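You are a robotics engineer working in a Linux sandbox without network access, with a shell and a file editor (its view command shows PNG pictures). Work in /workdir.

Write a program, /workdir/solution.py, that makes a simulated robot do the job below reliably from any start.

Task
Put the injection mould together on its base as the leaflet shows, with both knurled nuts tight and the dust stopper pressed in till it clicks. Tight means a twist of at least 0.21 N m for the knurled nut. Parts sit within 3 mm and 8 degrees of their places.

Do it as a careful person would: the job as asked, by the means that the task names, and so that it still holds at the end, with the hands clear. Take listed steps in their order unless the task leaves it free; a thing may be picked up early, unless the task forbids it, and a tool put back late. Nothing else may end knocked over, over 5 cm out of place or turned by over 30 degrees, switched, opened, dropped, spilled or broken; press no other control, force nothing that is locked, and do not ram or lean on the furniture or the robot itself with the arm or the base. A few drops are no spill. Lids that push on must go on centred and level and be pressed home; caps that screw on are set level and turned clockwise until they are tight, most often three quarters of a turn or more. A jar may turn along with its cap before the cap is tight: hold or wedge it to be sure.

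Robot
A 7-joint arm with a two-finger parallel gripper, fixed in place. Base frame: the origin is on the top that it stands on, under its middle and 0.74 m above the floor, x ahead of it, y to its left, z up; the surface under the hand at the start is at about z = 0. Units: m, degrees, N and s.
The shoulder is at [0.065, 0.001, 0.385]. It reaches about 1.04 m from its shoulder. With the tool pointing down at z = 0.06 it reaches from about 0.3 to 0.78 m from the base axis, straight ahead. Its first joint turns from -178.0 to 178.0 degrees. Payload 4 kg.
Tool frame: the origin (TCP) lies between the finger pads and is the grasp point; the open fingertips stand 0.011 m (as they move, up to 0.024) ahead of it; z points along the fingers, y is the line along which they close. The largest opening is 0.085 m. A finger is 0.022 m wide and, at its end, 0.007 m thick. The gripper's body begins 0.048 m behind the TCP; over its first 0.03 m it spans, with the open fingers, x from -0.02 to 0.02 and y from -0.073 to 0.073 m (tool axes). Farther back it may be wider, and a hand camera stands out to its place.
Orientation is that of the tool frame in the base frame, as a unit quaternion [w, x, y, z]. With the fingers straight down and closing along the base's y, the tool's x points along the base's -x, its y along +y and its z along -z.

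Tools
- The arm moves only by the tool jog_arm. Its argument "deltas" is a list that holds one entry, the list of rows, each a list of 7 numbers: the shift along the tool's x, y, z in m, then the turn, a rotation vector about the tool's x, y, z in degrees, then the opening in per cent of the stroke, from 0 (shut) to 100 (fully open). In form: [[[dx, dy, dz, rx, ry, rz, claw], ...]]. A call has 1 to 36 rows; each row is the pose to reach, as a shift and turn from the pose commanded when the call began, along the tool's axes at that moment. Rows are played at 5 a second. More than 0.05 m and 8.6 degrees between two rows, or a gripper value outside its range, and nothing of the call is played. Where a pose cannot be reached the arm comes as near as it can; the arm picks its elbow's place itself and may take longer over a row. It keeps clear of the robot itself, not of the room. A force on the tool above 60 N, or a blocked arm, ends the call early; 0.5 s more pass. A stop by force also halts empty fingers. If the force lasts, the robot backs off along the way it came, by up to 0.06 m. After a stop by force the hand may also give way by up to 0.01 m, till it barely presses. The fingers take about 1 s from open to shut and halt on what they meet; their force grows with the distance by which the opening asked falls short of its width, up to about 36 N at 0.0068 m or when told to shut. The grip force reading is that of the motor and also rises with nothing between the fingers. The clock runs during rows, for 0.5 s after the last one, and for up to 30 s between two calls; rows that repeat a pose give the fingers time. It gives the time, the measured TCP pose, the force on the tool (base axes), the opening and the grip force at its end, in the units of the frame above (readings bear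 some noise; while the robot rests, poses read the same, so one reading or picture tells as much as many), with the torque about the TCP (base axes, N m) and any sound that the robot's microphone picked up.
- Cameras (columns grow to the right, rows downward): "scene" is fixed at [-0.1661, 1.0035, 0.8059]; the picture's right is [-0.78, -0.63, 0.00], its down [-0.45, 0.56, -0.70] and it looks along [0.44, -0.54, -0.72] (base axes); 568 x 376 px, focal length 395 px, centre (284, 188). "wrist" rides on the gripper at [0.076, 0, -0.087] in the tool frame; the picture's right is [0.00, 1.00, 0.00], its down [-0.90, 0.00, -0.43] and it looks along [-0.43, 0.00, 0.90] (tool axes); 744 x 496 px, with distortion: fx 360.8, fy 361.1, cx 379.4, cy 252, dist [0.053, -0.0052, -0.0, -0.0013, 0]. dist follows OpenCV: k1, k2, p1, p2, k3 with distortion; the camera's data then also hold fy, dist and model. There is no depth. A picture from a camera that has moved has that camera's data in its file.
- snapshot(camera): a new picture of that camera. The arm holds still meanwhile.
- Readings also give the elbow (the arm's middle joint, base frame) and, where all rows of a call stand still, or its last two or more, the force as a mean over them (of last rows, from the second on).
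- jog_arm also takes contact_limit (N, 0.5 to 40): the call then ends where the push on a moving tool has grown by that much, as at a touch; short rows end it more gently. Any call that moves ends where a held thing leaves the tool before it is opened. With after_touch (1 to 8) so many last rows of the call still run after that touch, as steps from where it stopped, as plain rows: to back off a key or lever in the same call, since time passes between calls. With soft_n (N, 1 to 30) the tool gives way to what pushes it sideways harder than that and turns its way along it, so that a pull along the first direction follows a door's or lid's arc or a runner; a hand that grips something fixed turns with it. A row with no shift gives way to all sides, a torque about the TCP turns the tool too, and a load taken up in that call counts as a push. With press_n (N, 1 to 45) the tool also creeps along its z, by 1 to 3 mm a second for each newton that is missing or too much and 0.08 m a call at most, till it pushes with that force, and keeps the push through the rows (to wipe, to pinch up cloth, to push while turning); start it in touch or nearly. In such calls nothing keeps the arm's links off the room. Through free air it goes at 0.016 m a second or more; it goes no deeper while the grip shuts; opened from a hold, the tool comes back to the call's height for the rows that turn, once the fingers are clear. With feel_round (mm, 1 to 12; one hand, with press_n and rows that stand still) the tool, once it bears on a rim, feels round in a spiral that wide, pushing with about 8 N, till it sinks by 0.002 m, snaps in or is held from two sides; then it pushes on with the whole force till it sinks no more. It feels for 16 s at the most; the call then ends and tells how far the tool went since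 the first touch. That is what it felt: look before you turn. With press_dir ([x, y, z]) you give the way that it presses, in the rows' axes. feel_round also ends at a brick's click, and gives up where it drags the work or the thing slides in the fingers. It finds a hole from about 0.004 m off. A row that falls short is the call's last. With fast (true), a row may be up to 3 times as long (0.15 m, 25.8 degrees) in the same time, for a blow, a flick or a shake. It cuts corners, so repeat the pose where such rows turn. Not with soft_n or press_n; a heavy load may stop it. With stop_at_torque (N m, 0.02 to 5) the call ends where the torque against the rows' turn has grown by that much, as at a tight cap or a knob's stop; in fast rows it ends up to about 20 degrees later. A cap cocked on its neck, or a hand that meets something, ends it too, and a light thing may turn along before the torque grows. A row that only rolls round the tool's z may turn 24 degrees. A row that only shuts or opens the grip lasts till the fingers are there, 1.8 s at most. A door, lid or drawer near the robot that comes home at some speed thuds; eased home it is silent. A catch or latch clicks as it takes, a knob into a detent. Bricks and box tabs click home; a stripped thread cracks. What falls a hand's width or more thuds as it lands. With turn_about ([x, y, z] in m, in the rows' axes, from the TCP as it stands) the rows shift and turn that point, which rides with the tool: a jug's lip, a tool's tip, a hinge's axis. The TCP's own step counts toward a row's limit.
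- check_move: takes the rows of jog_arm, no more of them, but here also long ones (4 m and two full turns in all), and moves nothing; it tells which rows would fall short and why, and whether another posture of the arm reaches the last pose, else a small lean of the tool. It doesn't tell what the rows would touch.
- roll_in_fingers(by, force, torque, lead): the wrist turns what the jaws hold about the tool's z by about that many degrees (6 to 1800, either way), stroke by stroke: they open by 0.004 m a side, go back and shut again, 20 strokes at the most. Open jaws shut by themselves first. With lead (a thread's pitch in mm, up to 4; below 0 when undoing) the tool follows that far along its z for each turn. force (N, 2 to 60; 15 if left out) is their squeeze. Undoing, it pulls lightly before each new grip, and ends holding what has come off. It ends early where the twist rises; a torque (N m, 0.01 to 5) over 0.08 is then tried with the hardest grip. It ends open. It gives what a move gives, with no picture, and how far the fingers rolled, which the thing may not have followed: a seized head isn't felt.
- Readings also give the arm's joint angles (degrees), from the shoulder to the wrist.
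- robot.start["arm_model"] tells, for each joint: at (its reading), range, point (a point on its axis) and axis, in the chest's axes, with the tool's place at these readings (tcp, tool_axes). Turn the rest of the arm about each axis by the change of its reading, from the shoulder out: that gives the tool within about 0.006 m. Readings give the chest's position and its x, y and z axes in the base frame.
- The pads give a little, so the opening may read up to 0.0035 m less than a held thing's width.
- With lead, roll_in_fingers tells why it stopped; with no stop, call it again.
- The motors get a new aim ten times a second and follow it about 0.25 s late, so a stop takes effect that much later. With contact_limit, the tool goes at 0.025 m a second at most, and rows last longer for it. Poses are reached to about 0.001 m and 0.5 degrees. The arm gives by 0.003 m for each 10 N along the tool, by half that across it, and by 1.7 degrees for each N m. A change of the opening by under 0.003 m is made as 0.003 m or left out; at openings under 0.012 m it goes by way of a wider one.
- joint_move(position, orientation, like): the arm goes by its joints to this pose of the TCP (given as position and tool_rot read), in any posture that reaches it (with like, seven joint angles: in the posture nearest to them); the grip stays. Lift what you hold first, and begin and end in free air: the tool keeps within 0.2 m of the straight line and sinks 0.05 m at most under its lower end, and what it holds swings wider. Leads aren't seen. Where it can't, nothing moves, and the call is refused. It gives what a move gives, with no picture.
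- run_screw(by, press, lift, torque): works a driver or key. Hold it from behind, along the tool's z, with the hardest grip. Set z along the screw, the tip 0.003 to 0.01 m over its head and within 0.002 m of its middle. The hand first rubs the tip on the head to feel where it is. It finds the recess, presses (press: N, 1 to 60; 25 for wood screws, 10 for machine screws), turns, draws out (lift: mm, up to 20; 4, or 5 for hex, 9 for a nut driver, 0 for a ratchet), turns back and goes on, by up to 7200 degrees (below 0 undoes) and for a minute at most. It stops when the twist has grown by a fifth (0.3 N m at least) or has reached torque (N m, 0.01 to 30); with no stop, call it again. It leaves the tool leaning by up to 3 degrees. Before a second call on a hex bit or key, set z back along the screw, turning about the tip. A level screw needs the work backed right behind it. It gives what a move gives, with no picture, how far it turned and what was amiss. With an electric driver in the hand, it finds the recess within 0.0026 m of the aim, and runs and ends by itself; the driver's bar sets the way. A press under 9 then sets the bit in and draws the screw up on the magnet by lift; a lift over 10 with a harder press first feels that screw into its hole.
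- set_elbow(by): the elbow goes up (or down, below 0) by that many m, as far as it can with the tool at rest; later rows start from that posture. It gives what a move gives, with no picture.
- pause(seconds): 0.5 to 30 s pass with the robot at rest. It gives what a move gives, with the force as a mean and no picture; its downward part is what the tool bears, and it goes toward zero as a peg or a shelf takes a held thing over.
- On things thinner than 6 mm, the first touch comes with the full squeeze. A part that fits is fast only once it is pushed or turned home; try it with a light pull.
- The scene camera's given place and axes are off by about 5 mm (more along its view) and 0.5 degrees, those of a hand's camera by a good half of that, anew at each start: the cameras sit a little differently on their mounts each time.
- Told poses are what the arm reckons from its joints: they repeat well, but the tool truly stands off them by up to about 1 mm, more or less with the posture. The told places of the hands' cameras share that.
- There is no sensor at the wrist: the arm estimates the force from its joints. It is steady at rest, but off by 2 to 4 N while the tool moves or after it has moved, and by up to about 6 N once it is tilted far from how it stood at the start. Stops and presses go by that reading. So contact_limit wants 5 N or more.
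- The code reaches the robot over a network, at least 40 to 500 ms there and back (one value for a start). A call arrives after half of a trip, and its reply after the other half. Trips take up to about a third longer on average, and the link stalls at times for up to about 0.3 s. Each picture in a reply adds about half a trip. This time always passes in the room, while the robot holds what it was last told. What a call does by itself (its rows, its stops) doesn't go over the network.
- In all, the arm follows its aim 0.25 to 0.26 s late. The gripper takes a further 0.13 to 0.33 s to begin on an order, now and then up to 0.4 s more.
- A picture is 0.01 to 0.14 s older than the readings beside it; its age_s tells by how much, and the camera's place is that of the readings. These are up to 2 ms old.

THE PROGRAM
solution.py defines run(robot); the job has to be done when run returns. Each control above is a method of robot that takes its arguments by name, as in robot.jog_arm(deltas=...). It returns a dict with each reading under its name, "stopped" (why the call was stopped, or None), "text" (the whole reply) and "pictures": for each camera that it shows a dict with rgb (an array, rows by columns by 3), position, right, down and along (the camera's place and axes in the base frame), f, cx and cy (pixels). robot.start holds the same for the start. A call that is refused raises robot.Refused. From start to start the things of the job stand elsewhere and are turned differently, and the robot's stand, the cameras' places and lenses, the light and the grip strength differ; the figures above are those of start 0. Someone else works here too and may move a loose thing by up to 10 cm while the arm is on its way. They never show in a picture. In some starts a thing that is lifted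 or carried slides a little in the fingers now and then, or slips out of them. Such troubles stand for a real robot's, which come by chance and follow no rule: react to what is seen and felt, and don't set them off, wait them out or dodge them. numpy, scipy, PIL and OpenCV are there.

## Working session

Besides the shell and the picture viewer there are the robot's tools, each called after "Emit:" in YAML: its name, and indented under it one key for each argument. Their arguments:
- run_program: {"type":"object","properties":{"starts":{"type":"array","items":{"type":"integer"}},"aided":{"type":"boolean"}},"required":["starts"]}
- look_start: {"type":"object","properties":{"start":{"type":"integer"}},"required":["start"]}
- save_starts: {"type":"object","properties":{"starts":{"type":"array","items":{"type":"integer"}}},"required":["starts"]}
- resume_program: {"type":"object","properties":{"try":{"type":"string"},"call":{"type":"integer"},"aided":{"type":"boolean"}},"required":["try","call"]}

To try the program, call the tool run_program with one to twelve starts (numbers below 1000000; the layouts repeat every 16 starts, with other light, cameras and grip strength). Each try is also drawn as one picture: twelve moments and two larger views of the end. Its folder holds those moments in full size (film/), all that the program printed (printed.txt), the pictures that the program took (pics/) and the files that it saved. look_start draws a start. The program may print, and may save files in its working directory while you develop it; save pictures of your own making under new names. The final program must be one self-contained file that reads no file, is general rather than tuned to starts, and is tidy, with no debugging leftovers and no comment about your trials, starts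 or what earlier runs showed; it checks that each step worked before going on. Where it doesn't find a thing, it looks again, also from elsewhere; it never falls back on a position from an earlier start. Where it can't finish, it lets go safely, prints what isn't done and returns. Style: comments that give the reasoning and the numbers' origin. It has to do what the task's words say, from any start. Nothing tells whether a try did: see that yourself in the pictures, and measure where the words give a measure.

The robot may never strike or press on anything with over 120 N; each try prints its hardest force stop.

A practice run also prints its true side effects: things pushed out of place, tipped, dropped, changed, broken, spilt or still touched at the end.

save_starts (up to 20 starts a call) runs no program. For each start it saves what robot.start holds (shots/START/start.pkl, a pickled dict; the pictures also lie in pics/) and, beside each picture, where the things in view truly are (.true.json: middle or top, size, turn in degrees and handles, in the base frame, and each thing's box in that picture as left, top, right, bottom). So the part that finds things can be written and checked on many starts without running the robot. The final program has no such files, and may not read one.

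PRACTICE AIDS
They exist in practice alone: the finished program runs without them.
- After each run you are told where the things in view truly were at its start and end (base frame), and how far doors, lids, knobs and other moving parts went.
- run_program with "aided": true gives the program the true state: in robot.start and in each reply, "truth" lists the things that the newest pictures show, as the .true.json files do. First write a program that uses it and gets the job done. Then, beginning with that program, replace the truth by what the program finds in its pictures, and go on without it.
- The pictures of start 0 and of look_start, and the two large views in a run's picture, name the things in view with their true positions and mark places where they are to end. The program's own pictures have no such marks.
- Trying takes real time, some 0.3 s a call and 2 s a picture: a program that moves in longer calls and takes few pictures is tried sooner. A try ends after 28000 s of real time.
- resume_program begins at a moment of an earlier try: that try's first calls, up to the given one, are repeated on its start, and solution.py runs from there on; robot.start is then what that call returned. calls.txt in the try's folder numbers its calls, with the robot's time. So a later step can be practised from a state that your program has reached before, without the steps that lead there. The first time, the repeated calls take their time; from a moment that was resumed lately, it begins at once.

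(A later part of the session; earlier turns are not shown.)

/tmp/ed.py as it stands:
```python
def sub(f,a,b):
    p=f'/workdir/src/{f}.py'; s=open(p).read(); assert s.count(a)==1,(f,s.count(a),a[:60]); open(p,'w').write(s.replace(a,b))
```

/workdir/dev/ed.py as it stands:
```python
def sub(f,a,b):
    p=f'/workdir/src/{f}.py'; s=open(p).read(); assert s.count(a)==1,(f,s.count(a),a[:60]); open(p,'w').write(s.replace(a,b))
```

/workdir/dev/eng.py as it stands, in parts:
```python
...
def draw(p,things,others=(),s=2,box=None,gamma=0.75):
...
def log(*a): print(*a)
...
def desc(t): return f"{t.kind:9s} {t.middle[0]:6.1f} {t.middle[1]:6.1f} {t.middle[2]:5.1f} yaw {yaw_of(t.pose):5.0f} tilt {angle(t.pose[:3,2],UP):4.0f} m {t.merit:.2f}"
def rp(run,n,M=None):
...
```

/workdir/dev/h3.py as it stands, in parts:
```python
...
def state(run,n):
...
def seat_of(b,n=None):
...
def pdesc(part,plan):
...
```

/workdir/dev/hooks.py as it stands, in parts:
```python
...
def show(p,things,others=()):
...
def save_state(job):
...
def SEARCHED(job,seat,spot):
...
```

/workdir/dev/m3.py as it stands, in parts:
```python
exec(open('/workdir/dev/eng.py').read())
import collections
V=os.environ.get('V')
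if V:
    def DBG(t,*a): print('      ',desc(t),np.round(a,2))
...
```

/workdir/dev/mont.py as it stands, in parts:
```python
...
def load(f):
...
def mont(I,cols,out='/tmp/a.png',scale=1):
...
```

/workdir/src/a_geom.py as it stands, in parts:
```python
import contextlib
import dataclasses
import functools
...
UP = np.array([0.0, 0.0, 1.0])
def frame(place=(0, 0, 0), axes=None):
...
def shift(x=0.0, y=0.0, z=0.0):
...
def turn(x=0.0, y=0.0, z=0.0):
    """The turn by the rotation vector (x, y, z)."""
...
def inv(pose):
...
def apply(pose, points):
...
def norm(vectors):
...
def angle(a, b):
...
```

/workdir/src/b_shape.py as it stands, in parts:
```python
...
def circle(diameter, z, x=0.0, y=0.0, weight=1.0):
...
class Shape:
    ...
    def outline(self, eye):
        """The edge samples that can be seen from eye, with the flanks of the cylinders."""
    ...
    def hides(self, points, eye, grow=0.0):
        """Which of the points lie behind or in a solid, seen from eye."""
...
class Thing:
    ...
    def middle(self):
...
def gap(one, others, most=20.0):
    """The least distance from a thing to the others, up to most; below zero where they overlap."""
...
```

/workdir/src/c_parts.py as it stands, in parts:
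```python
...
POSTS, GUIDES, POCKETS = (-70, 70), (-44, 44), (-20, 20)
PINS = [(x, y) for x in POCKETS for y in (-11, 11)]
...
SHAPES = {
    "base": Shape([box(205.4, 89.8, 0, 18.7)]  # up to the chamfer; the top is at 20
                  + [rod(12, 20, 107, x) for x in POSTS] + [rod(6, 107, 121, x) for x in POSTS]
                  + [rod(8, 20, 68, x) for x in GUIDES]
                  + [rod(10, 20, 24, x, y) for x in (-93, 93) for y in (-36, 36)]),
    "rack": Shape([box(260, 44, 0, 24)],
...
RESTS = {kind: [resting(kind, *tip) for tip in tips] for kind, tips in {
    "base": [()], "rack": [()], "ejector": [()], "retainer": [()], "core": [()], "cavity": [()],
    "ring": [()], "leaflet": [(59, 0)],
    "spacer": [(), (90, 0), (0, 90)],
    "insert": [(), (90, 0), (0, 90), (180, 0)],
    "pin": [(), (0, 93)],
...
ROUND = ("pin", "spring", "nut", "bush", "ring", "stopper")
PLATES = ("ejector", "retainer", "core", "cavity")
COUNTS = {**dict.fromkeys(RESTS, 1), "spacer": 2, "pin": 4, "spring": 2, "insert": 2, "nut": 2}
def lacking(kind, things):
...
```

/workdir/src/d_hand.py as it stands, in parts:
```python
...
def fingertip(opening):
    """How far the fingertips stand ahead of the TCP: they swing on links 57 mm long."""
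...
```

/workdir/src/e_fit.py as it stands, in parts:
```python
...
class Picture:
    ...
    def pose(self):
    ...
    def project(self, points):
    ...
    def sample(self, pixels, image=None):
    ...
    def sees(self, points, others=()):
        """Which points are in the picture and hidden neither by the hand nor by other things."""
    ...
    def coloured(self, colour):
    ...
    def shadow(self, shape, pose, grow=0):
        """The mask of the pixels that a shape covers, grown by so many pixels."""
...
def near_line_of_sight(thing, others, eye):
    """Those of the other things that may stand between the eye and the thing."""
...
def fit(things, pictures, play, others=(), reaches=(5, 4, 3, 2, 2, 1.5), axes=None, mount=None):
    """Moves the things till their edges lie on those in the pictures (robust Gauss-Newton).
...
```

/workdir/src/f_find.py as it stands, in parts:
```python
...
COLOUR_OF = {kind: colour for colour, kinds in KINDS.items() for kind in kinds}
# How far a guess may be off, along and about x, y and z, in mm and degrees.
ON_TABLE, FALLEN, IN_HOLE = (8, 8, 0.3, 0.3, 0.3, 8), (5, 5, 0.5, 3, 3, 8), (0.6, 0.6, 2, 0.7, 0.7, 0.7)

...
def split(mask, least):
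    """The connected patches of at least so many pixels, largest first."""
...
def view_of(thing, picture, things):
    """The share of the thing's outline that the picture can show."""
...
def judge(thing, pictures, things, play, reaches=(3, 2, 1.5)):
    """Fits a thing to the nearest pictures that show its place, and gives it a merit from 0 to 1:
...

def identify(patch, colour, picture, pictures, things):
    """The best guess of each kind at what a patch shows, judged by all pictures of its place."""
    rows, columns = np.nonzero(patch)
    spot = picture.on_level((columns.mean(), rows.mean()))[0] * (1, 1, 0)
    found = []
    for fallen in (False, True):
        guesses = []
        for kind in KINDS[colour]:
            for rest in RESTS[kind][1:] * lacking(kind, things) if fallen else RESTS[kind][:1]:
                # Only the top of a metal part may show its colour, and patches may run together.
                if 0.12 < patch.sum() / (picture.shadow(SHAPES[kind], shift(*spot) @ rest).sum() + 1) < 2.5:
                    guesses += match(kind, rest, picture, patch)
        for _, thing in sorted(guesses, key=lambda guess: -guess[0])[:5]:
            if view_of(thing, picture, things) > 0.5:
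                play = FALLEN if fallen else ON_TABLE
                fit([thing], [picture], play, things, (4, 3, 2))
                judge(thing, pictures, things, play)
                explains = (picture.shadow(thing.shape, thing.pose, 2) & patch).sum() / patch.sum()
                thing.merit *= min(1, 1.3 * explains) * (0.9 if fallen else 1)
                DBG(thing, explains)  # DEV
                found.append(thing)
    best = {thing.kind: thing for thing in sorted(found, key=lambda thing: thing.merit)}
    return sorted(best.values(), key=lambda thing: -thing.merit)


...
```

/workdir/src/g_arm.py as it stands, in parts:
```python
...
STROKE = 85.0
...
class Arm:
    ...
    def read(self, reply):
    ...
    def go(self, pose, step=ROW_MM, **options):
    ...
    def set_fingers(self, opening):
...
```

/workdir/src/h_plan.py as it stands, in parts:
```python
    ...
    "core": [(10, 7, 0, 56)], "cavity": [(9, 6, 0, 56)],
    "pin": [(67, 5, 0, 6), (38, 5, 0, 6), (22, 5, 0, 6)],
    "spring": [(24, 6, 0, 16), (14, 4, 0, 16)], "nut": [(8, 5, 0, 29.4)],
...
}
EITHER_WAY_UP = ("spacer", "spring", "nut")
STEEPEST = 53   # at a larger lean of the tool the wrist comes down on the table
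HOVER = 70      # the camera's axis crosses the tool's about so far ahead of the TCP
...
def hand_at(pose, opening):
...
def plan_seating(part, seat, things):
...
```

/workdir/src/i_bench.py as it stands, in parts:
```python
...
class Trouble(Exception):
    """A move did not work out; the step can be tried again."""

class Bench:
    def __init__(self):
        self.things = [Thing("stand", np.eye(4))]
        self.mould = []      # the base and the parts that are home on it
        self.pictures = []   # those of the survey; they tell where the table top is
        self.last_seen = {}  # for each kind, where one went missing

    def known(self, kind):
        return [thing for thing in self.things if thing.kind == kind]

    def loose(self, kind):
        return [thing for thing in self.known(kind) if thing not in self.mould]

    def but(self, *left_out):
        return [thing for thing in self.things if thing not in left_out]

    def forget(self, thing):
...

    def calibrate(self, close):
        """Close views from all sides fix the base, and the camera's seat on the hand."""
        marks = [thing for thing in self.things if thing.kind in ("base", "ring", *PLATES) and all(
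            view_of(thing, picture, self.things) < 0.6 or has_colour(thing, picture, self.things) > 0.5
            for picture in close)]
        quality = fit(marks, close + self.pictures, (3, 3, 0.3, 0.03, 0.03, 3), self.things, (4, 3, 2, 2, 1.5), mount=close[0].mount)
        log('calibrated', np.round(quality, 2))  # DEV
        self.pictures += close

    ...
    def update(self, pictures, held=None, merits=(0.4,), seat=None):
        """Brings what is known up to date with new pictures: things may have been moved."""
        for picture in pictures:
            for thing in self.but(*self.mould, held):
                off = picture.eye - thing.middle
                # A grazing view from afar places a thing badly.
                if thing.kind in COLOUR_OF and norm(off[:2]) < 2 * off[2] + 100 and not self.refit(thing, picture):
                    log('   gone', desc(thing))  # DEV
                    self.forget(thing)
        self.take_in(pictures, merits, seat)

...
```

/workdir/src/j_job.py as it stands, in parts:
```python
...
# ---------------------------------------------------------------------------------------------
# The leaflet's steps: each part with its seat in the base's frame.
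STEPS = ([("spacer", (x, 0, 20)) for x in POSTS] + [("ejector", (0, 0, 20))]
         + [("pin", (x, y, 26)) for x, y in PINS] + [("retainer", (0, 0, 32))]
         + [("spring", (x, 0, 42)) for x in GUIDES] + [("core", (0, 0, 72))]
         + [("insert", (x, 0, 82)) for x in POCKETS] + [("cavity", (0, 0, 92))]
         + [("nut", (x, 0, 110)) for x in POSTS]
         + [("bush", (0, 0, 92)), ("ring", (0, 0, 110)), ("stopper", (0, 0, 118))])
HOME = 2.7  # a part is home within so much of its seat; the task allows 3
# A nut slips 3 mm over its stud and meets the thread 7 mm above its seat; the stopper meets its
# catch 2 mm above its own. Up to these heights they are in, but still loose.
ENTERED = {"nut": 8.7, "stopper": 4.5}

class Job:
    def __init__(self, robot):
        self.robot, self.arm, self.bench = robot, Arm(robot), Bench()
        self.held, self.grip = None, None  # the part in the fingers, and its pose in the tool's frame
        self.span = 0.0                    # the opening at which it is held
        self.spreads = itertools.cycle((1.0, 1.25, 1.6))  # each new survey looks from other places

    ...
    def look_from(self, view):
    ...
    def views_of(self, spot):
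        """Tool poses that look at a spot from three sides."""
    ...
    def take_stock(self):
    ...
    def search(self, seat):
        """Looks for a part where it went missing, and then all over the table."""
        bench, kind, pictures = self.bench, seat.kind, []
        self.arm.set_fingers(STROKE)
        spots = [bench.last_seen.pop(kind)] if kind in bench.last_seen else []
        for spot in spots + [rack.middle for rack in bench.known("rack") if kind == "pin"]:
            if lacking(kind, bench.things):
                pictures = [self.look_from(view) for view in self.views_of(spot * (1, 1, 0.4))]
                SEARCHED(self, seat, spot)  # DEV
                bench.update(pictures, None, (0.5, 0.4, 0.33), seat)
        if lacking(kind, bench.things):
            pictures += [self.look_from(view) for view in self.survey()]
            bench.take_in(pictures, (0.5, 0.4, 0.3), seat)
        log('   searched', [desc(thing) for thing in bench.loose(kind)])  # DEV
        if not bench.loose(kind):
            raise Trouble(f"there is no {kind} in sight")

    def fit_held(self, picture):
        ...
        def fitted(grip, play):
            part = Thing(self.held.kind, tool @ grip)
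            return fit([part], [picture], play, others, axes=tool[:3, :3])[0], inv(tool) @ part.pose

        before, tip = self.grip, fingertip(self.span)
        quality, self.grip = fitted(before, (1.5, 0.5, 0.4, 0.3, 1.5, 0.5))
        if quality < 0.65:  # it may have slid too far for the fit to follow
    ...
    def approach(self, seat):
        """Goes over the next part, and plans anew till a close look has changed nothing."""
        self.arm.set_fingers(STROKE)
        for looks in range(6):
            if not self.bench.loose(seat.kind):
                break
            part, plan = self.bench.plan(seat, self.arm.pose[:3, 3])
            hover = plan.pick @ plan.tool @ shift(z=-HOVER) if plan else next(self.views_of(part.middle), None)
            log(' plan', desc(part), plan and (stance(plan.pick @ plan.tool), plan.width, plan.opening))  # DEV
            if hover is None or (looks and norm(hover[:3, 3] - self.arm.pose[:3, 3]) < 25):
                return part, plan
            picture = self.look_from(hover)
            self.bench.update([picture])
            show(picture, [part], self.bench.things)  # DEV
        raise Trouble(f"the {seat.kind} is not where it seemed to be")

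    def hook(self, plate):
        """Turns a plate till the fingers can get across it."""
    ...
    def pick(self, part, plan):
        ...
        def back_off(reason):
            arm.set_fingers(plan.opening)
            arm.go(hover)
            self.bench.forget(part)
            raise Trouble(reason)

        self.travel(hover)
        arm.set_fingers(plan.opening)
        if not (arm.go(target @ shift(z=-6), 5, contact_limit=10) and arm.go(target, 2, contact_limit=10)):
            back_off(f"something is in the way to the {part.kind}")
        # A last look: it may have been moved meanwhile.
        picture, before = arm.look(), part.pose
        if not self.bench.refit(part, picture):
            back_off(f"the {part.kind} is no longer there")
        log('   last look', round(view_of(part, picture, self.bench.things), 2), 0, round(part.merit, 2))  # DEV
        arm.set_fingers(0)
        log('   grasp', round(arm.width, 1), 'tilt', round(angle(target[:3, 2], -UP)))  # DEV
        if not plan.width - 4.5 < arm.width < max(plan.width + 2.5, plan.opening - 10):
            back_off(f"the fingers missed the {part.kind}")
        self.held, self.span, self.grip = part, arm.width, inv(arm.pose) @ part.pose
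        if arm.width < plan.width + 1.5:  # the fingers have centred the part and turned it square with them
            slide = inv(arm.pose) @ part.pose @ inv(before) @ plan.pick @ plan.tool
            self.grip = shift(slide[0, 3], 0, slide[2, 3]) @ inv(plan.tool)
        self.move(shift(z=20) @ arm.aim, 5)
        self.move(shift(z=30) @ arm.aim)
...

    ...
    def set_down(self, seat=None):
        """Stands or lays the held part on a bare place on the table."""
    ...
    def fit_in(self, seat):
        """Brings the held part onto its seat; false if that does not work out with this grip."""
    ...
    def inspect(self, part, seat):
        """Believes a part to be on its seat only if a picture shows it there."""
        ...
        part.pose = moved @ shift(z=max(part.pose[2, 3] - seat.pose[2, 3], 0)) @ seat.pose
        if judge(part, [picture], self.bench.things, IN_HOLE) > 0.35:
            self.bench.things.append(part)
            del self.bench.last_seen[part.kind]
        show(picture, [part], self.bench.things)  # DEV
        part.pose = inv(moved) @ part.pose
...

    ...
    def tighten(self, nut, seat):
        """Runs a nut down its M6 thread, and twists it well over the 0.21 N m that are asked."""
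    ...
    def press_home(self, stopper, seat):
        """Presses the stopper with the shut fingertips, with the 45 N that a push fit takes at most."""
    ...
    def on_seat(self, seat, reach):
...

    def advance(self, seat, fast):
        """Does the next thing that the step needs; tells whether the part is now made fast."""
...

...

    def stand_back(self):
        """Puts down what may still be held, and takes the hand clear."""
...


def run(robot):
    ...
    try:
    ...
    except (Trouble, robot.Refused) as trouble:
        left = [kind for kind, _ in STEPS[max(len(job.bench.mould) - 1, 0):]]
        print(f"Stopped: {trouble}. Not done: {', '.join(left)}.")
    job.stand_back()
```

View /tmp/a.png

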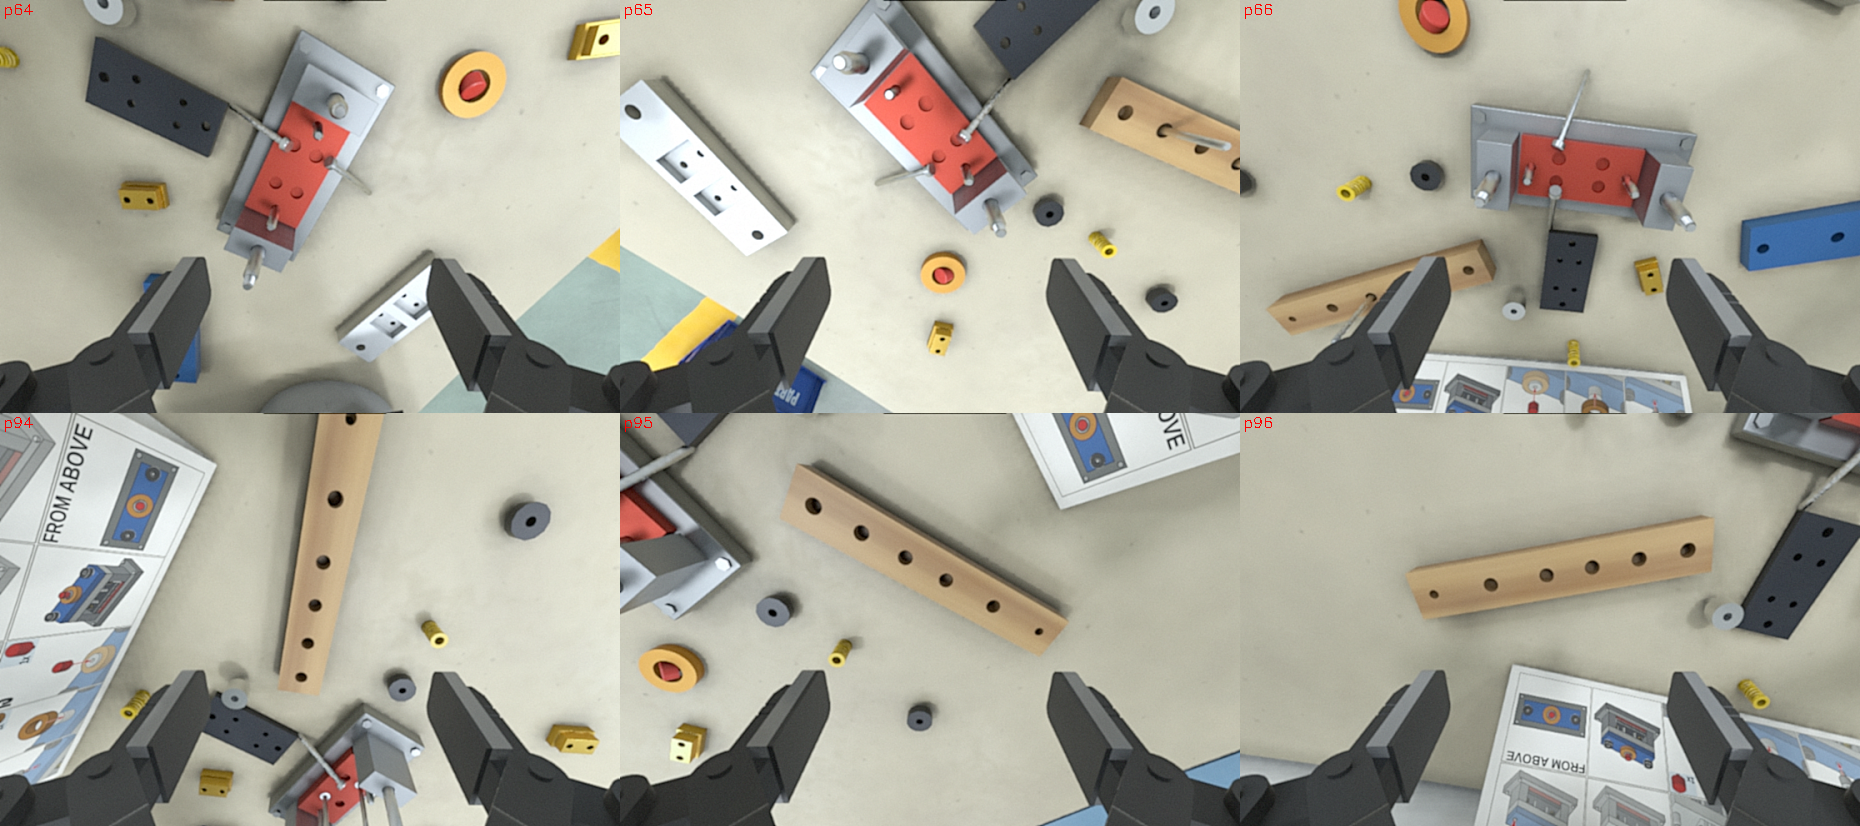

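```bash
cd /workdir && cat >> src/f_find.py <<'EOF'


def attitudes(kind):
    """Turns of a part about its middle, so close that neighbours differ by about 5 mm at its rim."""
    shape = SHAPES[kind]
    step = max(np.degrees(5 / shape.radius), 8)
    for tip in np.arange(0, 50 if kind in PLATES else 91 if kind in (*EITHER_WAY_UP, "ring") else 181, step):
        yaws = np.linspace(0, 360, int(360 * np.sin(np.radians(tip)) / step) + 1, endpoint=False)
        for yaw, spin in itertools.product(yaws, [0] if kind in ROUND else np.arange(0, 180, step)):
            yield turn(z=yaw) @ turn(y=tip) @ turn(z=spin) @ shift(*-shape.middle)


def skyline(things, places):
    """How high the things rise over these places on the table, found by halving."""
    heights = np.zeros(len(places))
    for step in 64 / 2 ** np.arange(8):
        probes = places + (heights + step)[:, None] * UP
        heights += step * np.any([thing.shape.hides(apply(inv(thing.pose), probes), apply(inv(thing.pose), 1e6 * UP), -1)
                                  for thing in things], 0)
    return heights


def novelty(kind, picture, things):
    """The picture's grain and the part's colour, each less what the known things account for."""
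    known = picture.shadow(picture.hand, picture.tool, 3).astype(np.uint8)
    colour = picture.coloured(COLOUR_OF[kind]) & (known == 0) & (kind != "pin")
    for thing in things:
        points = apply(thing.pose, thing.shape.outline(apply(inv(thing.pose), picture.eye))[:, :3])
        for pixel in picture.project(points[picture.sees(points, near_line_of_sight(thing, things, picture.eye))]):
            cv2.circle(known, np.round(pixel).astype(int), 3, 1, -1)
        if COLOUR_OF.get(thing.kind) == COLOUR_OF[kind]:
            colour &= ~picture.shadow(thing.shape, thing.pose, 1)
    fields = np.dstack([*(grain * (known == 0) for grain in picture.grain), colour]).astype(np.float32)
    return cv2.GaussianBlur(fields, (0, 0), max(1.3, SHAPES[kind].radius / 30))


def hunt(kind, spot, pictures, things):
    """Looks for a part that has fallen on or against other things: it is laid on them in every
    attitude and at every place round the spot. Returns the guesses, the best first."""
    shape, random = SHAPES[kind], np.random.default_rng(0)
    cell, span = max(3, shape.radius / 14), 130
    count = int((span + shape.radius) / cell) + 1
    grid = np.mgrid[-count:count + 1, -count:count + 1].reshape(2, -1).T
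    places = np.c_[spot[:2] + cell * grid, np.zeros(len(grid))]
    heights, inner = skyline(things, places), np.flatnonzero(cell * norm(grid) < span)
    fields = [novelty(kind, picture, things) for picture in pictures]

    def score(attitude, middles, samples):
        total = 0
        for picture, field in zip(pictures, fields):
            edges = shape.outline(apply(inv(attitude), picture.eye - middles.mean(0)))
            size = edges[:, 6].sum() ** 0.3  # a longer outline that fits is better evidence
            edges = edges[random.choice(len(edges), samples, p=edges[:, 6] / edges[:, 6].sum())]
            points = apply(attitude, edges[:, :3])
            pixels = picture.project(middles[:, None] + points)
            along = np.diff(picture.project(middles.mean(0) + [points, points + 0.1 * edges[:, 3:6] @ attitude[:3, :3].T]), axis=0)[0]
            u, v = (along / (norm(along)[:, None] + 1e-9)).T
            grain = picture.sample(pixels, field)
            colour = picture.sample(0.6 * pixels + 0.4 * pixels.mean(1, keepdims=True), field)[..., 2]
            total = total + size * (grain[..., 0] * (v * v - u * u) - grain[..., 1] * 2 * u * v + 0.3 * colour).mean(1)
        return total

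    guesses = []
    for attitude in attitudes(kind):
        points = apply(attitude, shape.points[::3])
        under = np.round(points[:, :2] / cell).astype(int) @ (2 * count + 1, 1)
        middles = places[inner] + (heights[inner[:, None] + under] - points[:, 2]).max(1)[:, None] * UP
        middles = middles[np.argsort(-score(attitude, middles, 10))[:60]]
        # It may have sunk into a pocket or a hole, which the skyline does not show.
        middles = np.vstack([middles - sunk * UP for sunk in (0, 3, 6, 9)])
        scores = score(attitude, middles, 60)
        guesses.append((scores.max(), Thing(kind, shift(*middles[scores.argmax()]) @ attitude)))
    guesses = [thing for _, thing in sorted(guesses, key=lambda guess: -guess[0])[:60]]
    for thing in guesses:
        judge(thing, pictures, things, ANYHOW, (6, 4, 3, 2, 1.5))
    return sorted(guesses, key=lambda thing: -thing.merit)
EOF
python - <<'EOF'
exec(open('/workdir/dev/ed.py').read())
sub('f_find','ON_TABLE, FALLEN, IN_HOLE = (8, 8, 0.3, 0.3, 0.3, 8), (5, 5, 0.5, 3, 3, 8), (0.6, 0.6, 2, 0.7, 0.7, 0.7)','ON_TABLE, FALLEN = (8, 8, 0.3, 0.3, 0.3, 8), (5, 5, 0.5, 3, 3, 8)\nIN_HOLE, ANYHOW = (0.6, 0.6, 2, 0.7, 0.7, 0.7), (3, 3, 3, 8, 8, 8)')
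sub('h_plan','EITHER_WAY_UP = ("spacer", "spring", "nut")\n','')
sub('c_parts','PLATES = (','EITHER_WAY_UP = ("spacer", "spring", "nut")\nPLATES = (')
EOF
cat > dev/q1.py <<'EOF'
exec(open('/workdir/dev/eng.py').read())
def case(run,n):
    L,nm,mi,kind,seat,spot,N,tr=pickle.load(open(f'/workdir/runs/{run}/search{n:03d}.pkl','rb'))
    T=[Thing(k,p) for k,p,_ in L]; P=[rp(run,k) for k in range(n-2,n+1)]
    return T,[T[i] for i in mi],kind,spot,P,tr
if __name__=='__main__':
  ims=[]
  for a in sys.argv[1:]:
    run,n=a.split(':'); T,M,kind,spot,P,tr=case(run,int(n))
    T=[t for t in T if not(t.kind=='pin' and t in M and judge(Thing('pin',t.pose),P,[o for o in T if o is not t],IN_HOLE)<.35)]
    t0=time.time(); G=hunt(kind,spot,P,T); print(a,kind,round(time.time()-t0,1),'s',tr)
    U=[]
    for g in G:
        if all(norm(g.middle-u.middle)>3 or angle(g.pose[:3,2],u.pose[:3,2])>10 for u in U): U.append(g)
    for g in U[:5]: print('   ',desc(g),'gap %.1f low %.1f'%(gap(g,T),g.lowest),[round(view_of(g,p,T),2) for p in P])
    ims+=[draw(p,U[:1],T,s=3,box=300) for p in P]
  mont([i for i in ims if max(i.shape)<400],6)
EOF
python dev/q1.py 021_start8:66 019_start0:172 019_start8:41 019_start8:65 021_start2:69 021_start0:156
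```

```text
021_start8:66 pin 19.1 s []
    pin        403.6 -146.2  20.3 yaw    23 tilt  120 m 0.56 gap -0.4 low -0.8 [np.float64(0.95), np.float64(0.95), np.float64(0.95)]
    pin        478.3  -80.3  21.4 yaw  -130 tilt  126 m 0.53 gap -0.8 low -2.9 [np.float64(1.0), np.float64(1.0), np.float64(1.0)]
    pin        476.2  -82.3  19.4 yaw  -135 tilt  133 m 0.51 gap -1.5 low -8.0 [np.float64(1.0), np.float64(1.0), np.float64(0.95)]
    pin        482.9  -75.5  19.0 yaw  -137 tilt  117 m 0.46 gap -4.0 low -0.3 [np.float64(0.65), np.float64(0.55), np.float64(0.65)]
    pin        405.5 -146.4  17.7 yaw    30 tilt  125 m 0.43 gap -0.7 low -5.8 [np.float64(0.95), np.float64(0.95), np.float64(0.95)]
019_start0:172 stopper 6.0 s []
    stopper    234.0  417.0 133.5 yaw    91 tilt   44 m 0.65 gap -1.2 low 123.9 [np.float64(0.94), np.float64(0.94), np.float64(0.94)]
    stopper    234.8  423.0 138.6 yaw    89 tilt  128 m 0.49 gap -1.3 low 124.7 [np.float64(0.91), np.float64(0.91), np.float64(0.91)]
    stopper    233.5  420.5 131.7 yaw   -51 tilt   18 m 0.44 gap -4.9 low 121.1 [np.float64(0.88), np.float64(0.88), np.float64(0.88)]
    stopper    235.0  417.6 130.3 yaw   118 tilt   31 m 0.43 gap -4.0 low 120.0 [np.float64(0.82), np.float64(0.85), np.float64(0.85)]
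    stopper    235.5  421.5 123.9 yaw  -154 tilt    5 m 0.42 gap -4.7 low 113.7 [np.float64(0.45), np.float64(0.45), np.float64(0.45)]
019_start8:41 pin 18.1 s []
    pin        427.3  -28.3  15.6 yaw   143 tilt  123 m 0.34 gap -1.7 low -6.6 [np.float64(0.98), np.float64(0.98), np.float64(0.45)]
    pin        464.8  -12.0  -0.0 yaw    52 tilt   87 m 0.33 gap -0.6 low -7.8 [np.float64(0.78), np.float64(0.85), np.float64(0.5)]
    pin        442.4  -40.3  20.7 yaw   -53 tilt   50 m 0.32 gap 0.2 low -8.4 [np.float64(0.98), np.float64(0.98), np.float64(0.7)]
    pin        459.9  -58.6  25.3 yaw   147 tilt  152 m 0.30 gap 0.7 low -9.3 [np.float64(1.0), np.float64(1.0), np.float64(0.65)]
    pin        434.6  -32.3  18.6 yaw   -51 tilt  114 m 0.30 gap 1.1 low 1.0 [np.float64(1.0), np.float64(1.0), np.float64(0.82)]
019_start8:65 pin 18.7 s []
    pin        430.3  -86.9  35.8 yaw   -76 tilt   95 m 0.46 gap -2.3 low 29.7 [np.float64(0.88), np.float64(0.88), np.float64(0.85)]
    pin        428.6  -82.9  31.2 yaw   -72 tilt   78 m 0.45 gap -5.9 low 17.6 [np.float64(0.57), np.float64(0.57), np.float64(0.5)]
    pin        431.3  -87.2  31.3 yaw   -79 tilt   84 m 0.42 gap -6.0 low 21.1 [np.float64(0.6), np.float64(0.6), np.float64(0.52)]
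    pin        430.9  -88.3  34.4 yaw   -80 tilt   79 m 0.41 gap -5.5 low 21.6 [np.float64(0.68), np.float64(0.7), np.float64(0.65)]
    pin        430.3  -86.4  30.7 yaw   104 tilt   88 m 0.41 gap -6.0 low 23.5 [np.float64(0.4), np.float64(0.42), np.float64(0.38)]
021_start2:69 pin 19.1 s []
    pin        585.9  105.7  21.0 yaw   115 tilt  120 m 0.42 gap 3.4 low -0.0 [np.float64(1.0), np.float64(1.0), np.float64(1.0)]
    pin        589.4  108.6   8.5 yaw   120 tilt  107 m 0.42 gap 0.3 low -4.9 [np.float64(1.0), np.float64(1.0), np.float64(1.0)]
    pin        589.9  103.6  14.1 yaw   125 tilt  119 m 0.41 gap 2.5 low -6.4 [np.float64(1.0), np.float64(1.0), np.float64(1.0)]
    pin        588.9  102.6  14.3 yaw   110 tilt  123 m 0.40 gap -0.1 low -8.3 [np.float64(1.0), np.float64(1.0), np.float64(1.0)]
    pin        591.5  109.7   2.8 yaw   -69 tilt  112 m 0.40 gap -0.3 low -13.2 [np.float64(0.98), np.float64(0.98), np.float64(0.98)]
021_start0:156 stopper 6.1 s []
    stopper    126.7  418.4   1.5 yaw    -0 tilt    2 m 0.87 gap 20.0 low -8.6 [np.float64(1.0), np.float64(1.0), np.float64(1.0)]
    stopper    126.9  418.5   9.7 yaw    36 tilt  178 m 0.85 gap 20.0 low -0.6 [np.float64(1.0), np.float64(1.0), np.float64(1.0)]
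    stopper    123.5  418.3   2.8 yaw     0 tilt   20 m 0.68 gap 20.0 low -7.8 [np.float64(1.0), np.float64(1.0), np.float64(1.0)]
    stopper    120.9  418.4   2.2 yaw    -0 tilt   33 m 0.56 gap 20.0 low -8.1 [np.float64(1.0), np.float64(1.0), np.float64(1.0)]
    stopper    131.0  418.2  15.0 yaw   -17 tilt  146 m 0.54 gap 20.0 low 1.2 [np.float64(1.0), np.float64(1.0), np.float64(1.0)]
```

View /tmp/a.png

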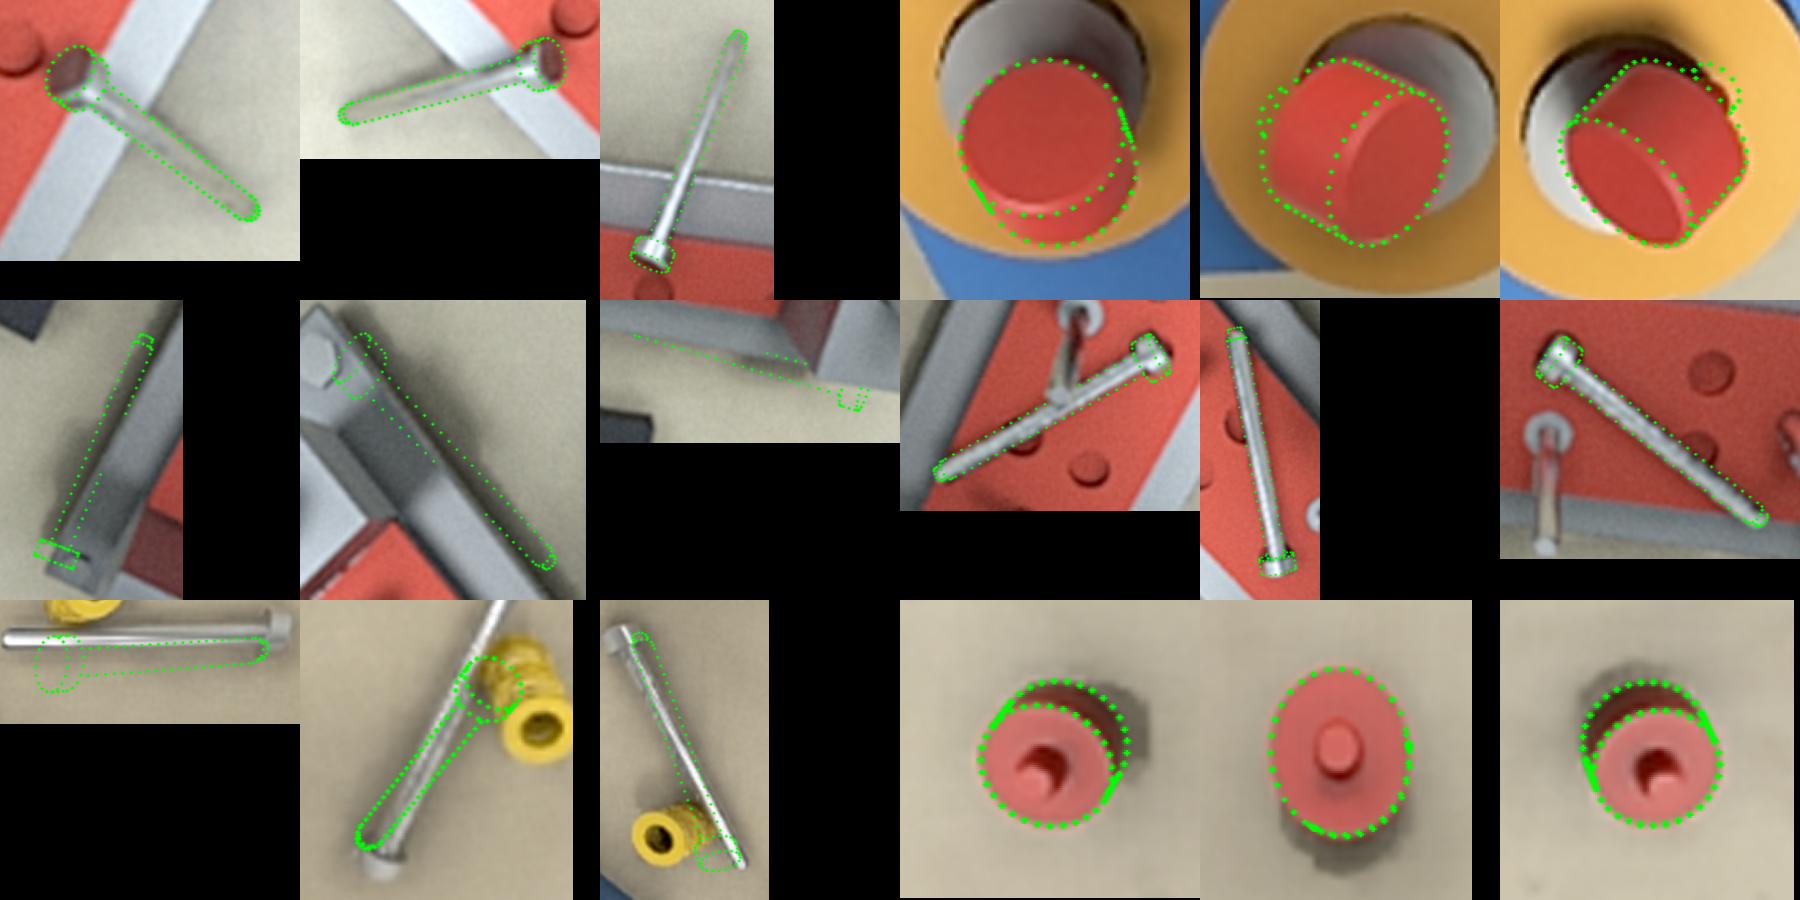

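```bash
cd /workdir && python - <<'EOF'
exec(open('/workdir/dev/ed.py').read())
# ---- finder
sub('f_find','''    for thing in guesses:
        judge(thing, pictures, things, ANYHOW, (6, 4, 3, 2, 1.5))
    return sorted(guesses, key=lambda thing: -thing.merit)
''','''    levels = np.array([apply(rest, shape.middle)[2] for rest in RESTS[kind]])
    return [thing for thing in guesses
            if judge(thing, pictures, things, ANYHOW, (6, 4, 3, 2, 1.5)) > (0.42 if kind == "pin" else 0.48)
            and thing.lowest > -3 and (gap(thing, things) < 2.5 or abs(levels - thing.middle[2]).min() < 2.5)]
''')
sub('f_find','attitude and at every place round the spot. Returns the guesses, the best first."""','attitude and at every place round the spot. Returns the guesses that fit and do not float."""')
sub('f_find','cell, span = max(3, shape.radius / 14), 130','cell, span = max(3, shape.radius / 14), 145')
sub('f_find','''                thing.merit *= min(1, 1.3 * explains) * (0.9 if fallen else 1)
''','''                thing.merit *= min(1, 1.3 * explains) * (0.9 if fallen else 1)
                if fallen and not on_table(thing, picture, things):
                    continue
''')
sub('f_find','''def identify(''','''def on_table(thing, picture, things):
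    """Whether the table lies all round a thing: a piece of the table's edge looks like a pin."""
    ring = apply(shift(*thing.middle[:2]), circle(2 * thing.shape.radius + 10, 0)[:, :3])
    ring = ring[picture.sees(ring, things)]
    columns, rows = np.round(picture.project(ring)).astype(int).T
    return picture.coloured("table")[rows, columns].sum() >= 0.7 * len(ring)


def identify(''')
# ---- grips
sub('h_plan','"pin": [(67, 5, 0, 6), (38, 5, 0, 6), (22, 5, 0, 6)],','"pin": [(46, 5, 0, 6), (67, 5, 0, 6), (32, 4, 0, 6), (16, 4, 0, 6)],  # held deep, it cannot swivel')
# ---- bench
sub('i_bench','''class Bench:
''','''# The leaflet's steps: each part with its seat in the base's frame.
STEPS = ([("spacer", (x, 0, 20)) for x in POSTS] + [("ejector", (0, 0, 20))]
         + [("pin", (x, y, 26)) for x, y in PINS] + [("retainer", (0, 0, 32))]
         + [("spring", (x, 0, 42)) for x in GUIDES] + [("core", (0, 0, 72))]
         + [("insert", (x, 0, 82)) for x in POCKETS] + [("cavity", (0, 0, 92))]
         + [("nut", (x, 0, 110)) for x in POSTS]
         + [("bush", (0, 0, 92)), ("ring", (0, 0, 110)), ("stopper", (0, 0, 118))])


class Bench:
''')
sub('i_bench','''        self.last_seen = {}  # for each kind, where one went missing
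''','''        self.last_seen = {}  # for each kind, where one went missing
        self.missed = []     # where the fingers have found nothing to take

    def seat(self, step):
        return Thing(step[0], self.mould[0].pose @ shift(*step[1]))

    def steps_left(self):
        return [step for step in STEPS if not any(
            part.kind == step[0] and np.allclose(part.pose, self.seat(step).pose) for part in self.mould)]
''')
sub('i_bench','''    def calibrate(self, close):''','''    def find_strays(self, kind, spot, pictures):
        """Looks for parts that are not flat on the table. These vie with weak finds that are."""
        weak = [thing for thing in self.loose(kind) if thing.merit < 0.55 and thing.lean > 5]
        if weak or lacking(kind, self.things):
            self.things = self.but(*weak)
            guesses = weak + hunt(kind, spot, pictures, self.things)
            worth = {thing: thing.merit + 0.05 * (thing in weak)
                     - 0.08 * sum(norm(thing.middle - place) < 8 for place in self.missed) for thing in guesses}
            for thing in sorted(guesses, key=worth.get, reverse=True):
                if lacking(kind, self.things) and worth[thing] > 0.33 and all(
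                        norm(thing.middle - other.middle) > 15 and gap(thing, [other]) > -2 for other in self.known(kind)):
                    self.things.append(thing)
                    log('   stray', desc(thing), thing in weak)  # DEV

    def check_pins(self, pictures):
        """Till the retainer holds them, the pins can be knocked over."""
        if all(part.kind != "retainer" for part in self.mould):
            for pin in [part for part in self.mould if part.kind == "pin"]:
                close = [picture for picture in pictures
                         if norm(picture.eye - pin.middle) < 330 and view_of(pin, picture, self.things) > 0.5]
                if close and judge(ghost := Thing("pin", pin.pose), close, self.but(pin), IN_HOLE) < 0.3:
                    log('   toppled', desc(ghost))  # DEV
                    self.mould.remove(pin)
                    self.forget(pin)
                elif close: log('   refit standing', desc(ghost))  # DEV

    def calibrate(self, close):''')
sub('i_bench','''things may have been moved."""
''','''things may have been moved."""
        self.check_pins(pictures)
''')
# ---- job
s=open('/workdir/src/j_job.py').read()
a=s.index("# The leaflet's steps"); b=s.index('HOME = 2.7'); s=s[:a]+s[b:]
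a=s.index('    def advance(self'); b=s.index('    def stand_back')
s=s[:a]+'''    def advance(self, seat):
        """Does the next thing that a step needs."""
        bench, kind = self.bench, seat.kind
        if self.held:
            if self.held.kind != kind or not self.fit_in(seat):
                self.set_down(self.held.kind == kind and seat)
        elif (kind not in ENTERED or self.fast is self.on_seat(seat, HOME)) and (part := self.on_seat(seat, HOME)):
            part.pose = seat.pose
            bench.mould.append(part)
        elif kind in ENTERED and (part := self.on_seat(seat, ENTERED[kind] + 1)):
            if self.tighten(part, seat) if kind == "nut" else self.press_home(part, seat):
                self.fast = part
            self.arm.set_fingers(STROKE)
            self.inspect(part, seat)
        elif not bench.loose(kind) or (kind in bench.last_seen and lacking(kind, bench.things)):
            self.search(seat)
        else:
            part, plan = self.approach(seat)
            if plan:
                self.pick(part, plan)
            else:
                self.hook(part)

    def run(self):
        if not self.bench.mould:
            self.take_stock()
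        effort = collections.Counter()
        while steps := self.bench.steps_left():
            step = steps[0]
            if not effort[step]: save_state(self); log('=====', *step)  # DEV
            effort[step] += 1
            if effort[step] > 50:  # three moves do a step when all goes well
                raise Trouble(f"the {step[0]} could not be put in")
            try:
                self.advance(self.bench.seat(step))
            except (Trouble, self.robot.Refused) as trouble:
                print(f"Trying again: {trouble}.")
                log('!! trouble', trouble, self.arm.pose[:3, 3], self.arm.reply["time"])  # DEV
                effort[step] += 3
                self.arm.go(shift(z=60 * (self.arm.pose[2, 3] < 250)) @ self.arm.pose, 10)

'''+s[b:]
open('/workdir/src/j_job.py','w').write(s)
sub('a_geom','import contextlib\n','import collections\nimport contextlib\n')
sub('j_job','''        left = [kind for kind, _ in STEPS[max(len(job.bench.mould) - 1, 0):]]
        print(f"Stopped: {trouble}. Not done: {', '.join(left)}.")''','''        print(f"Stopped: {trouble}. Not done: {', '.join(kind for kind, _ in job.bench.steps_left())}.")''')
sub('j_job','''        elif (kind not in ENTERED or self.fast is self.on_seat(seat, HOME)) and (part := self.on_seat(seat, HOME)):
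''','''        elif (part := self.on_seat(seat, HOME)) and (kind not in ENTERED or step in self.fast):
''')
sub('j_job','''    def advance(self, seat):
        """Does the next thing that a step needs."""
        bench, kind = self.bench, seat.kind
''','''    def advance(self, step):
        """Does the next thing that a step needs."""
        bench, kind, seat = self.bench, step[0], self.bench.seat(step)
''')
sub('j_job','self.fast = part\n','self.fast.add(step)\n')
sub('j_job','self.advance(self.bench.seat(step))','self.advance(step)')
sub('j_job','''        self.spreads = ''','''        self.fast = set()                  # the steps whose nut is tight or whose stopper has clicked
        self.spreads = ''')
sub('j_job','''        for spot in spots + [rack.middle for rack in bench.known("rack") if kind == "pin"]:
            if lacking(kind, bench.things):
                pictures = [self.look_from(view) for view in self.views_of(spot * (1, 1, 0.4))]
                SEARCHED(self, seat, spot)  # DEV
                bench.update(pictures, None, (0.5, 0.4, 0.33), seat)
''','''        places = [rack.middle for rack in bench.known("rack") if kind == "pin"] + [seat.middle] * bool(spots)
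        for spot in spots + [place for place in places if all(norm((place - spot)[:2]) > 50 for spot in spots)]:
            if lacking(kind, bench.things):
                pictures = [self.look_from(view) for view in self.views_of(spot * (1, 1, 0.4))]
                SEARCHED(self, seat, spot)  # DEV
                bench.update(pictures, None, (0.5, 0.4, 0.33), seat)
                bench.find_strays(kind, spot, pictures)
''')
sub('j_job','''"""Looks for a part where it went missing, and then all over the table."""''','''"""Looks for a part where it went missing, on the rack and the mould, and then all over."""''')
sub('j_job','''            return fit([part], [picture], play, others, axes=tool[:3, :3])[0], inv(tool) @ part.pose

        before, tip = self.grip, fingertip(self.span)
''','''            quality = fit([part], [picture], play, others, axes=tool[:3, :3])[0]
            # Any pose would fit in which the fingers hide nearly all of it.
            return quality * min(1, 1.3 * view_of(part, picture, others) / in_view), inv(tool) @ part.pose

        before, tip = self.grip, fingertip(self.span)
        in_view = min(view_of(Thing(self.held.kind, tool @ before), picture, others), 0.5) + 0.01
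''')
sub('j_job','''        for looks in range(6):
            if not self.bench.loose(seat.kind):
                break
''','''        part = place = None
        for _ in range(6):
            if not self.bench.loose(seat.kind):
                break
            seen = part
''')
sub('j_job','''            if hover is None or (looks and norm(hover[:3, 3] - self.arm.pose[:3, 3]) < 25):
                return part, plan
            picture = self.look_from(hover)
''','''            if hover is None or (part is seen and norm(part.middle - place) < 4):
                return part, plan
            picture, place = self.look_from(hover), part.middle
''')
sub('j_job','''        if not (arm.go(target @ shift(z=-6), 5, contact_limit=10) and arm.go(target, 2, contact_limit=10)):
            back_off(f"something is in the way to the {part.kind}")
''','''        if not (arm.go(target @ shift(z=-6), 5, contact_limit=10) and arm.go(target, 2, contact_limit=10)):
            if norm((arm.pose - target)[:3, 3]) > 2.5 or hand_at(arm.pose, arm.width).lowest > 3.5:
                back_off(f"something is in the way to the {part.kind}")
            arm.go(shift(z=0.7) @ arm.pose)  # it was only the table
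''')
sub('j_job','''            back_off(f"the fingers missed the {part.kind}")
''','''            self.bench.missed.append(part.middle)
            back_off(f"the fingers missed the {part.kind}")
''')
sub('j_job','''        if judge(part, [picture], self.bench.things, IN_HOLE) > 0.35:
            self.bench.things.append(part)
            del self.bench.last_seen[part.kind]
''','''        if judge(part, [picture], self.bench.things, IN_HOLE) > 0.45:
            self.bench.things.append(part)
            del self.bench.last_seen[part.kind]
        self.bench.check_pins([picture])
''')
EOF
sed -i 's/^    kind,place=STEPS.*/    return b.seat(b.steps_left()[0] if n is None else STEPS[n])/' dev/h3.py
cat > dev/q2.py <<'EOF'
import sys; A=sys.argv[1:]; sys.argv=['x','y']
exec(open('/workdir/dev/h3.py').read())
for run in ('021_start0','021_start2','021_start8'):
  for n in (3,4,5,6):
    b=state(run,n); seat=seat_of(b)
    if not b.loose('pin'): continue
    t0=time.time(); part,plan=b.plan(seat,np.zeros(3)); print(run,n,pdesc(part,plan),bool(plan_seating(part,seat,b.things)),round(time.time()-t0,1))
b=state('021_start2',6); seat=seat_of(b); p=b.loose('pin')[0]
for yaw in range(0,360,60):
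    p.pose=shift(568,44,-.4)@turn(z=yaw)@RESTS['pin'][1]
    t0=time.time(); part,plan=b.plan(seat,np.zeros(3)); print(pdesc(part,plan),bool(plan_seating(part,seat,b.things)),round(time.time()-t0,1))
EOF
python dev/q2.py
```

```text
021_start0 3 pin        364.9  257.1  48.1 yaw  -107 tilt    0 m 0.63 pick [399.  40. 385.   0.   0.  19.   3.] tip [ 0. -0. 41.] tilt 0 low 51.0 op 18 True 0.1
021_start0 4 pin        364.4  257.2  48.1 yaw  -107 tilt    0 m 0.69 pick [399.  40. 406.   0.   0.  22.   3.] tip [ 0. -0. 62.] tilt 0 low 72.0 op 18 True 7.3
021_start0 5 pin        364.3  257.2  48.1 yaw  -107 tilt    0 m 0.67 pick [399.  40. 385.   0.   0.  19.   3.] tip [ 0. -0. 41.] tilt 0 low 51.0 op 18 True 0.3
021_start0 6 pin        364.2  257.2  48.1 yaw  -107 tilt    0 m 0.60 pick [399.  40. 406.   0.   0.  22.   3.] tip [ 0. -0. 62.] tilt 0 low 72.0 op 18 True 7.4
021_start2 3 pin        333.5 -145.4  48.1 yaw  -128 tilt    0 m 0.60 pick [309. -28. 385.   0.   0.   5.  35.] tip [ 0. -0. 41.] tilt 0 low 51.1 op 18 True 0.3
021_start2 4 pin        333.5 -145.4  48.1 yaw  -128 tilt    0 m 0.60 pick [309. -28. 406.   0.   0.   9.   5.] tip [ 0. -0. 62.] tilt 0 low 72.1 op 18 True 6.5
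021_start2 5 pin        333.1 -145.7  48.1 yaw  -128 tilt    0 m 0.68 pick [309. -28. 385.   0.   0.   5.  35.] tip [ 0. -0. 41.] tilt 0 low 51.1 op 18 True 0.4
021_start2 6 pin        333.0 -145.8  48.1 yaw  -128 tilt    0 m 0.62 pick [308. -28. 406.   0.   0.   9.   5.] tip [ 0. -0. 62.] tilt 0 low 72.1 op 18 True 6.2
021_start8 3 pin        672.1 -106.6  48.5 yaw   -20 tilt    0 m 0.63 pick [621. -10. 386.  -0.   0.  52.   5.] tip [ 0. -0. 41.] tilt 0 low 51.4 op 18 True 0.3
021_start8 4 pin        596.9  -80.0  48.6 yaw   -20 tilt    0 m 0.61 pick [540.  -9. 386.   0.   0.  39.   4.] tip [-2.5 -0.  41. ] tilt 0 low 51.6 op 18 True 2.4
021_start8 5 pin        709.6 -120.7  48.6 yaw   -20 tilt    0 m 0.50 pick [661. -10. 386.  -0.   0.  60.   6.] tip [ 0. -0. 41.] tilt 0 low 51.6 op 18 True 0.1
pin        568.0   44.0   4.4 yaw   180 tilt   93 m 0.62 pick [521.   5. 337.   0.   0.  34.  -5.] tip [ 2. -0. 32.] tilt 90 low 2.2 op 18 False 13.7
pin        568.0   44.0   4.4 yaw  -120 tilt   93 m 0.62 pick [ 648.   20.  263.   -4.   24.   81. -147.] tip [ 3.6 -0.  24. ] tilt 53 low 1.6 op 18 True 1.4
pin        568.0   44.0   4.4 yaw   -60 tilt   93 m 0.62 pick [505.   6. 337.  -3.   0.  27. -65.] tip [-2. -0. 32.] tilt 90 low 2.2 op 18 False 13.9
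pin        568.0   44.0   4.4 yaw    -0 tilt   93 m 0.62 pick [308.   8. 263.  -4.  -4. -53.  -7.] tip [ 3.6 -0.  24. ] tilt 53 low 1.6 op 18 True 0.4
pin        568.0   44.0   4.4 yaw    60 tilt   93 m 0.62 pick [427. -18. 263.   4.  89. -35. -14.] tip [ 3.6 -0.  24. ] tilt 53 low 1.6 op 18 True 0.3
pin        568.0   44.0   4.4 yaw   120 tilt   93 m 0.62 pick [624. -12. 263.   4. -29.  73. 145.] tip [ 3.6 -0.  24. ] tilt 53 low 1.6 op 18 True 1.1
```

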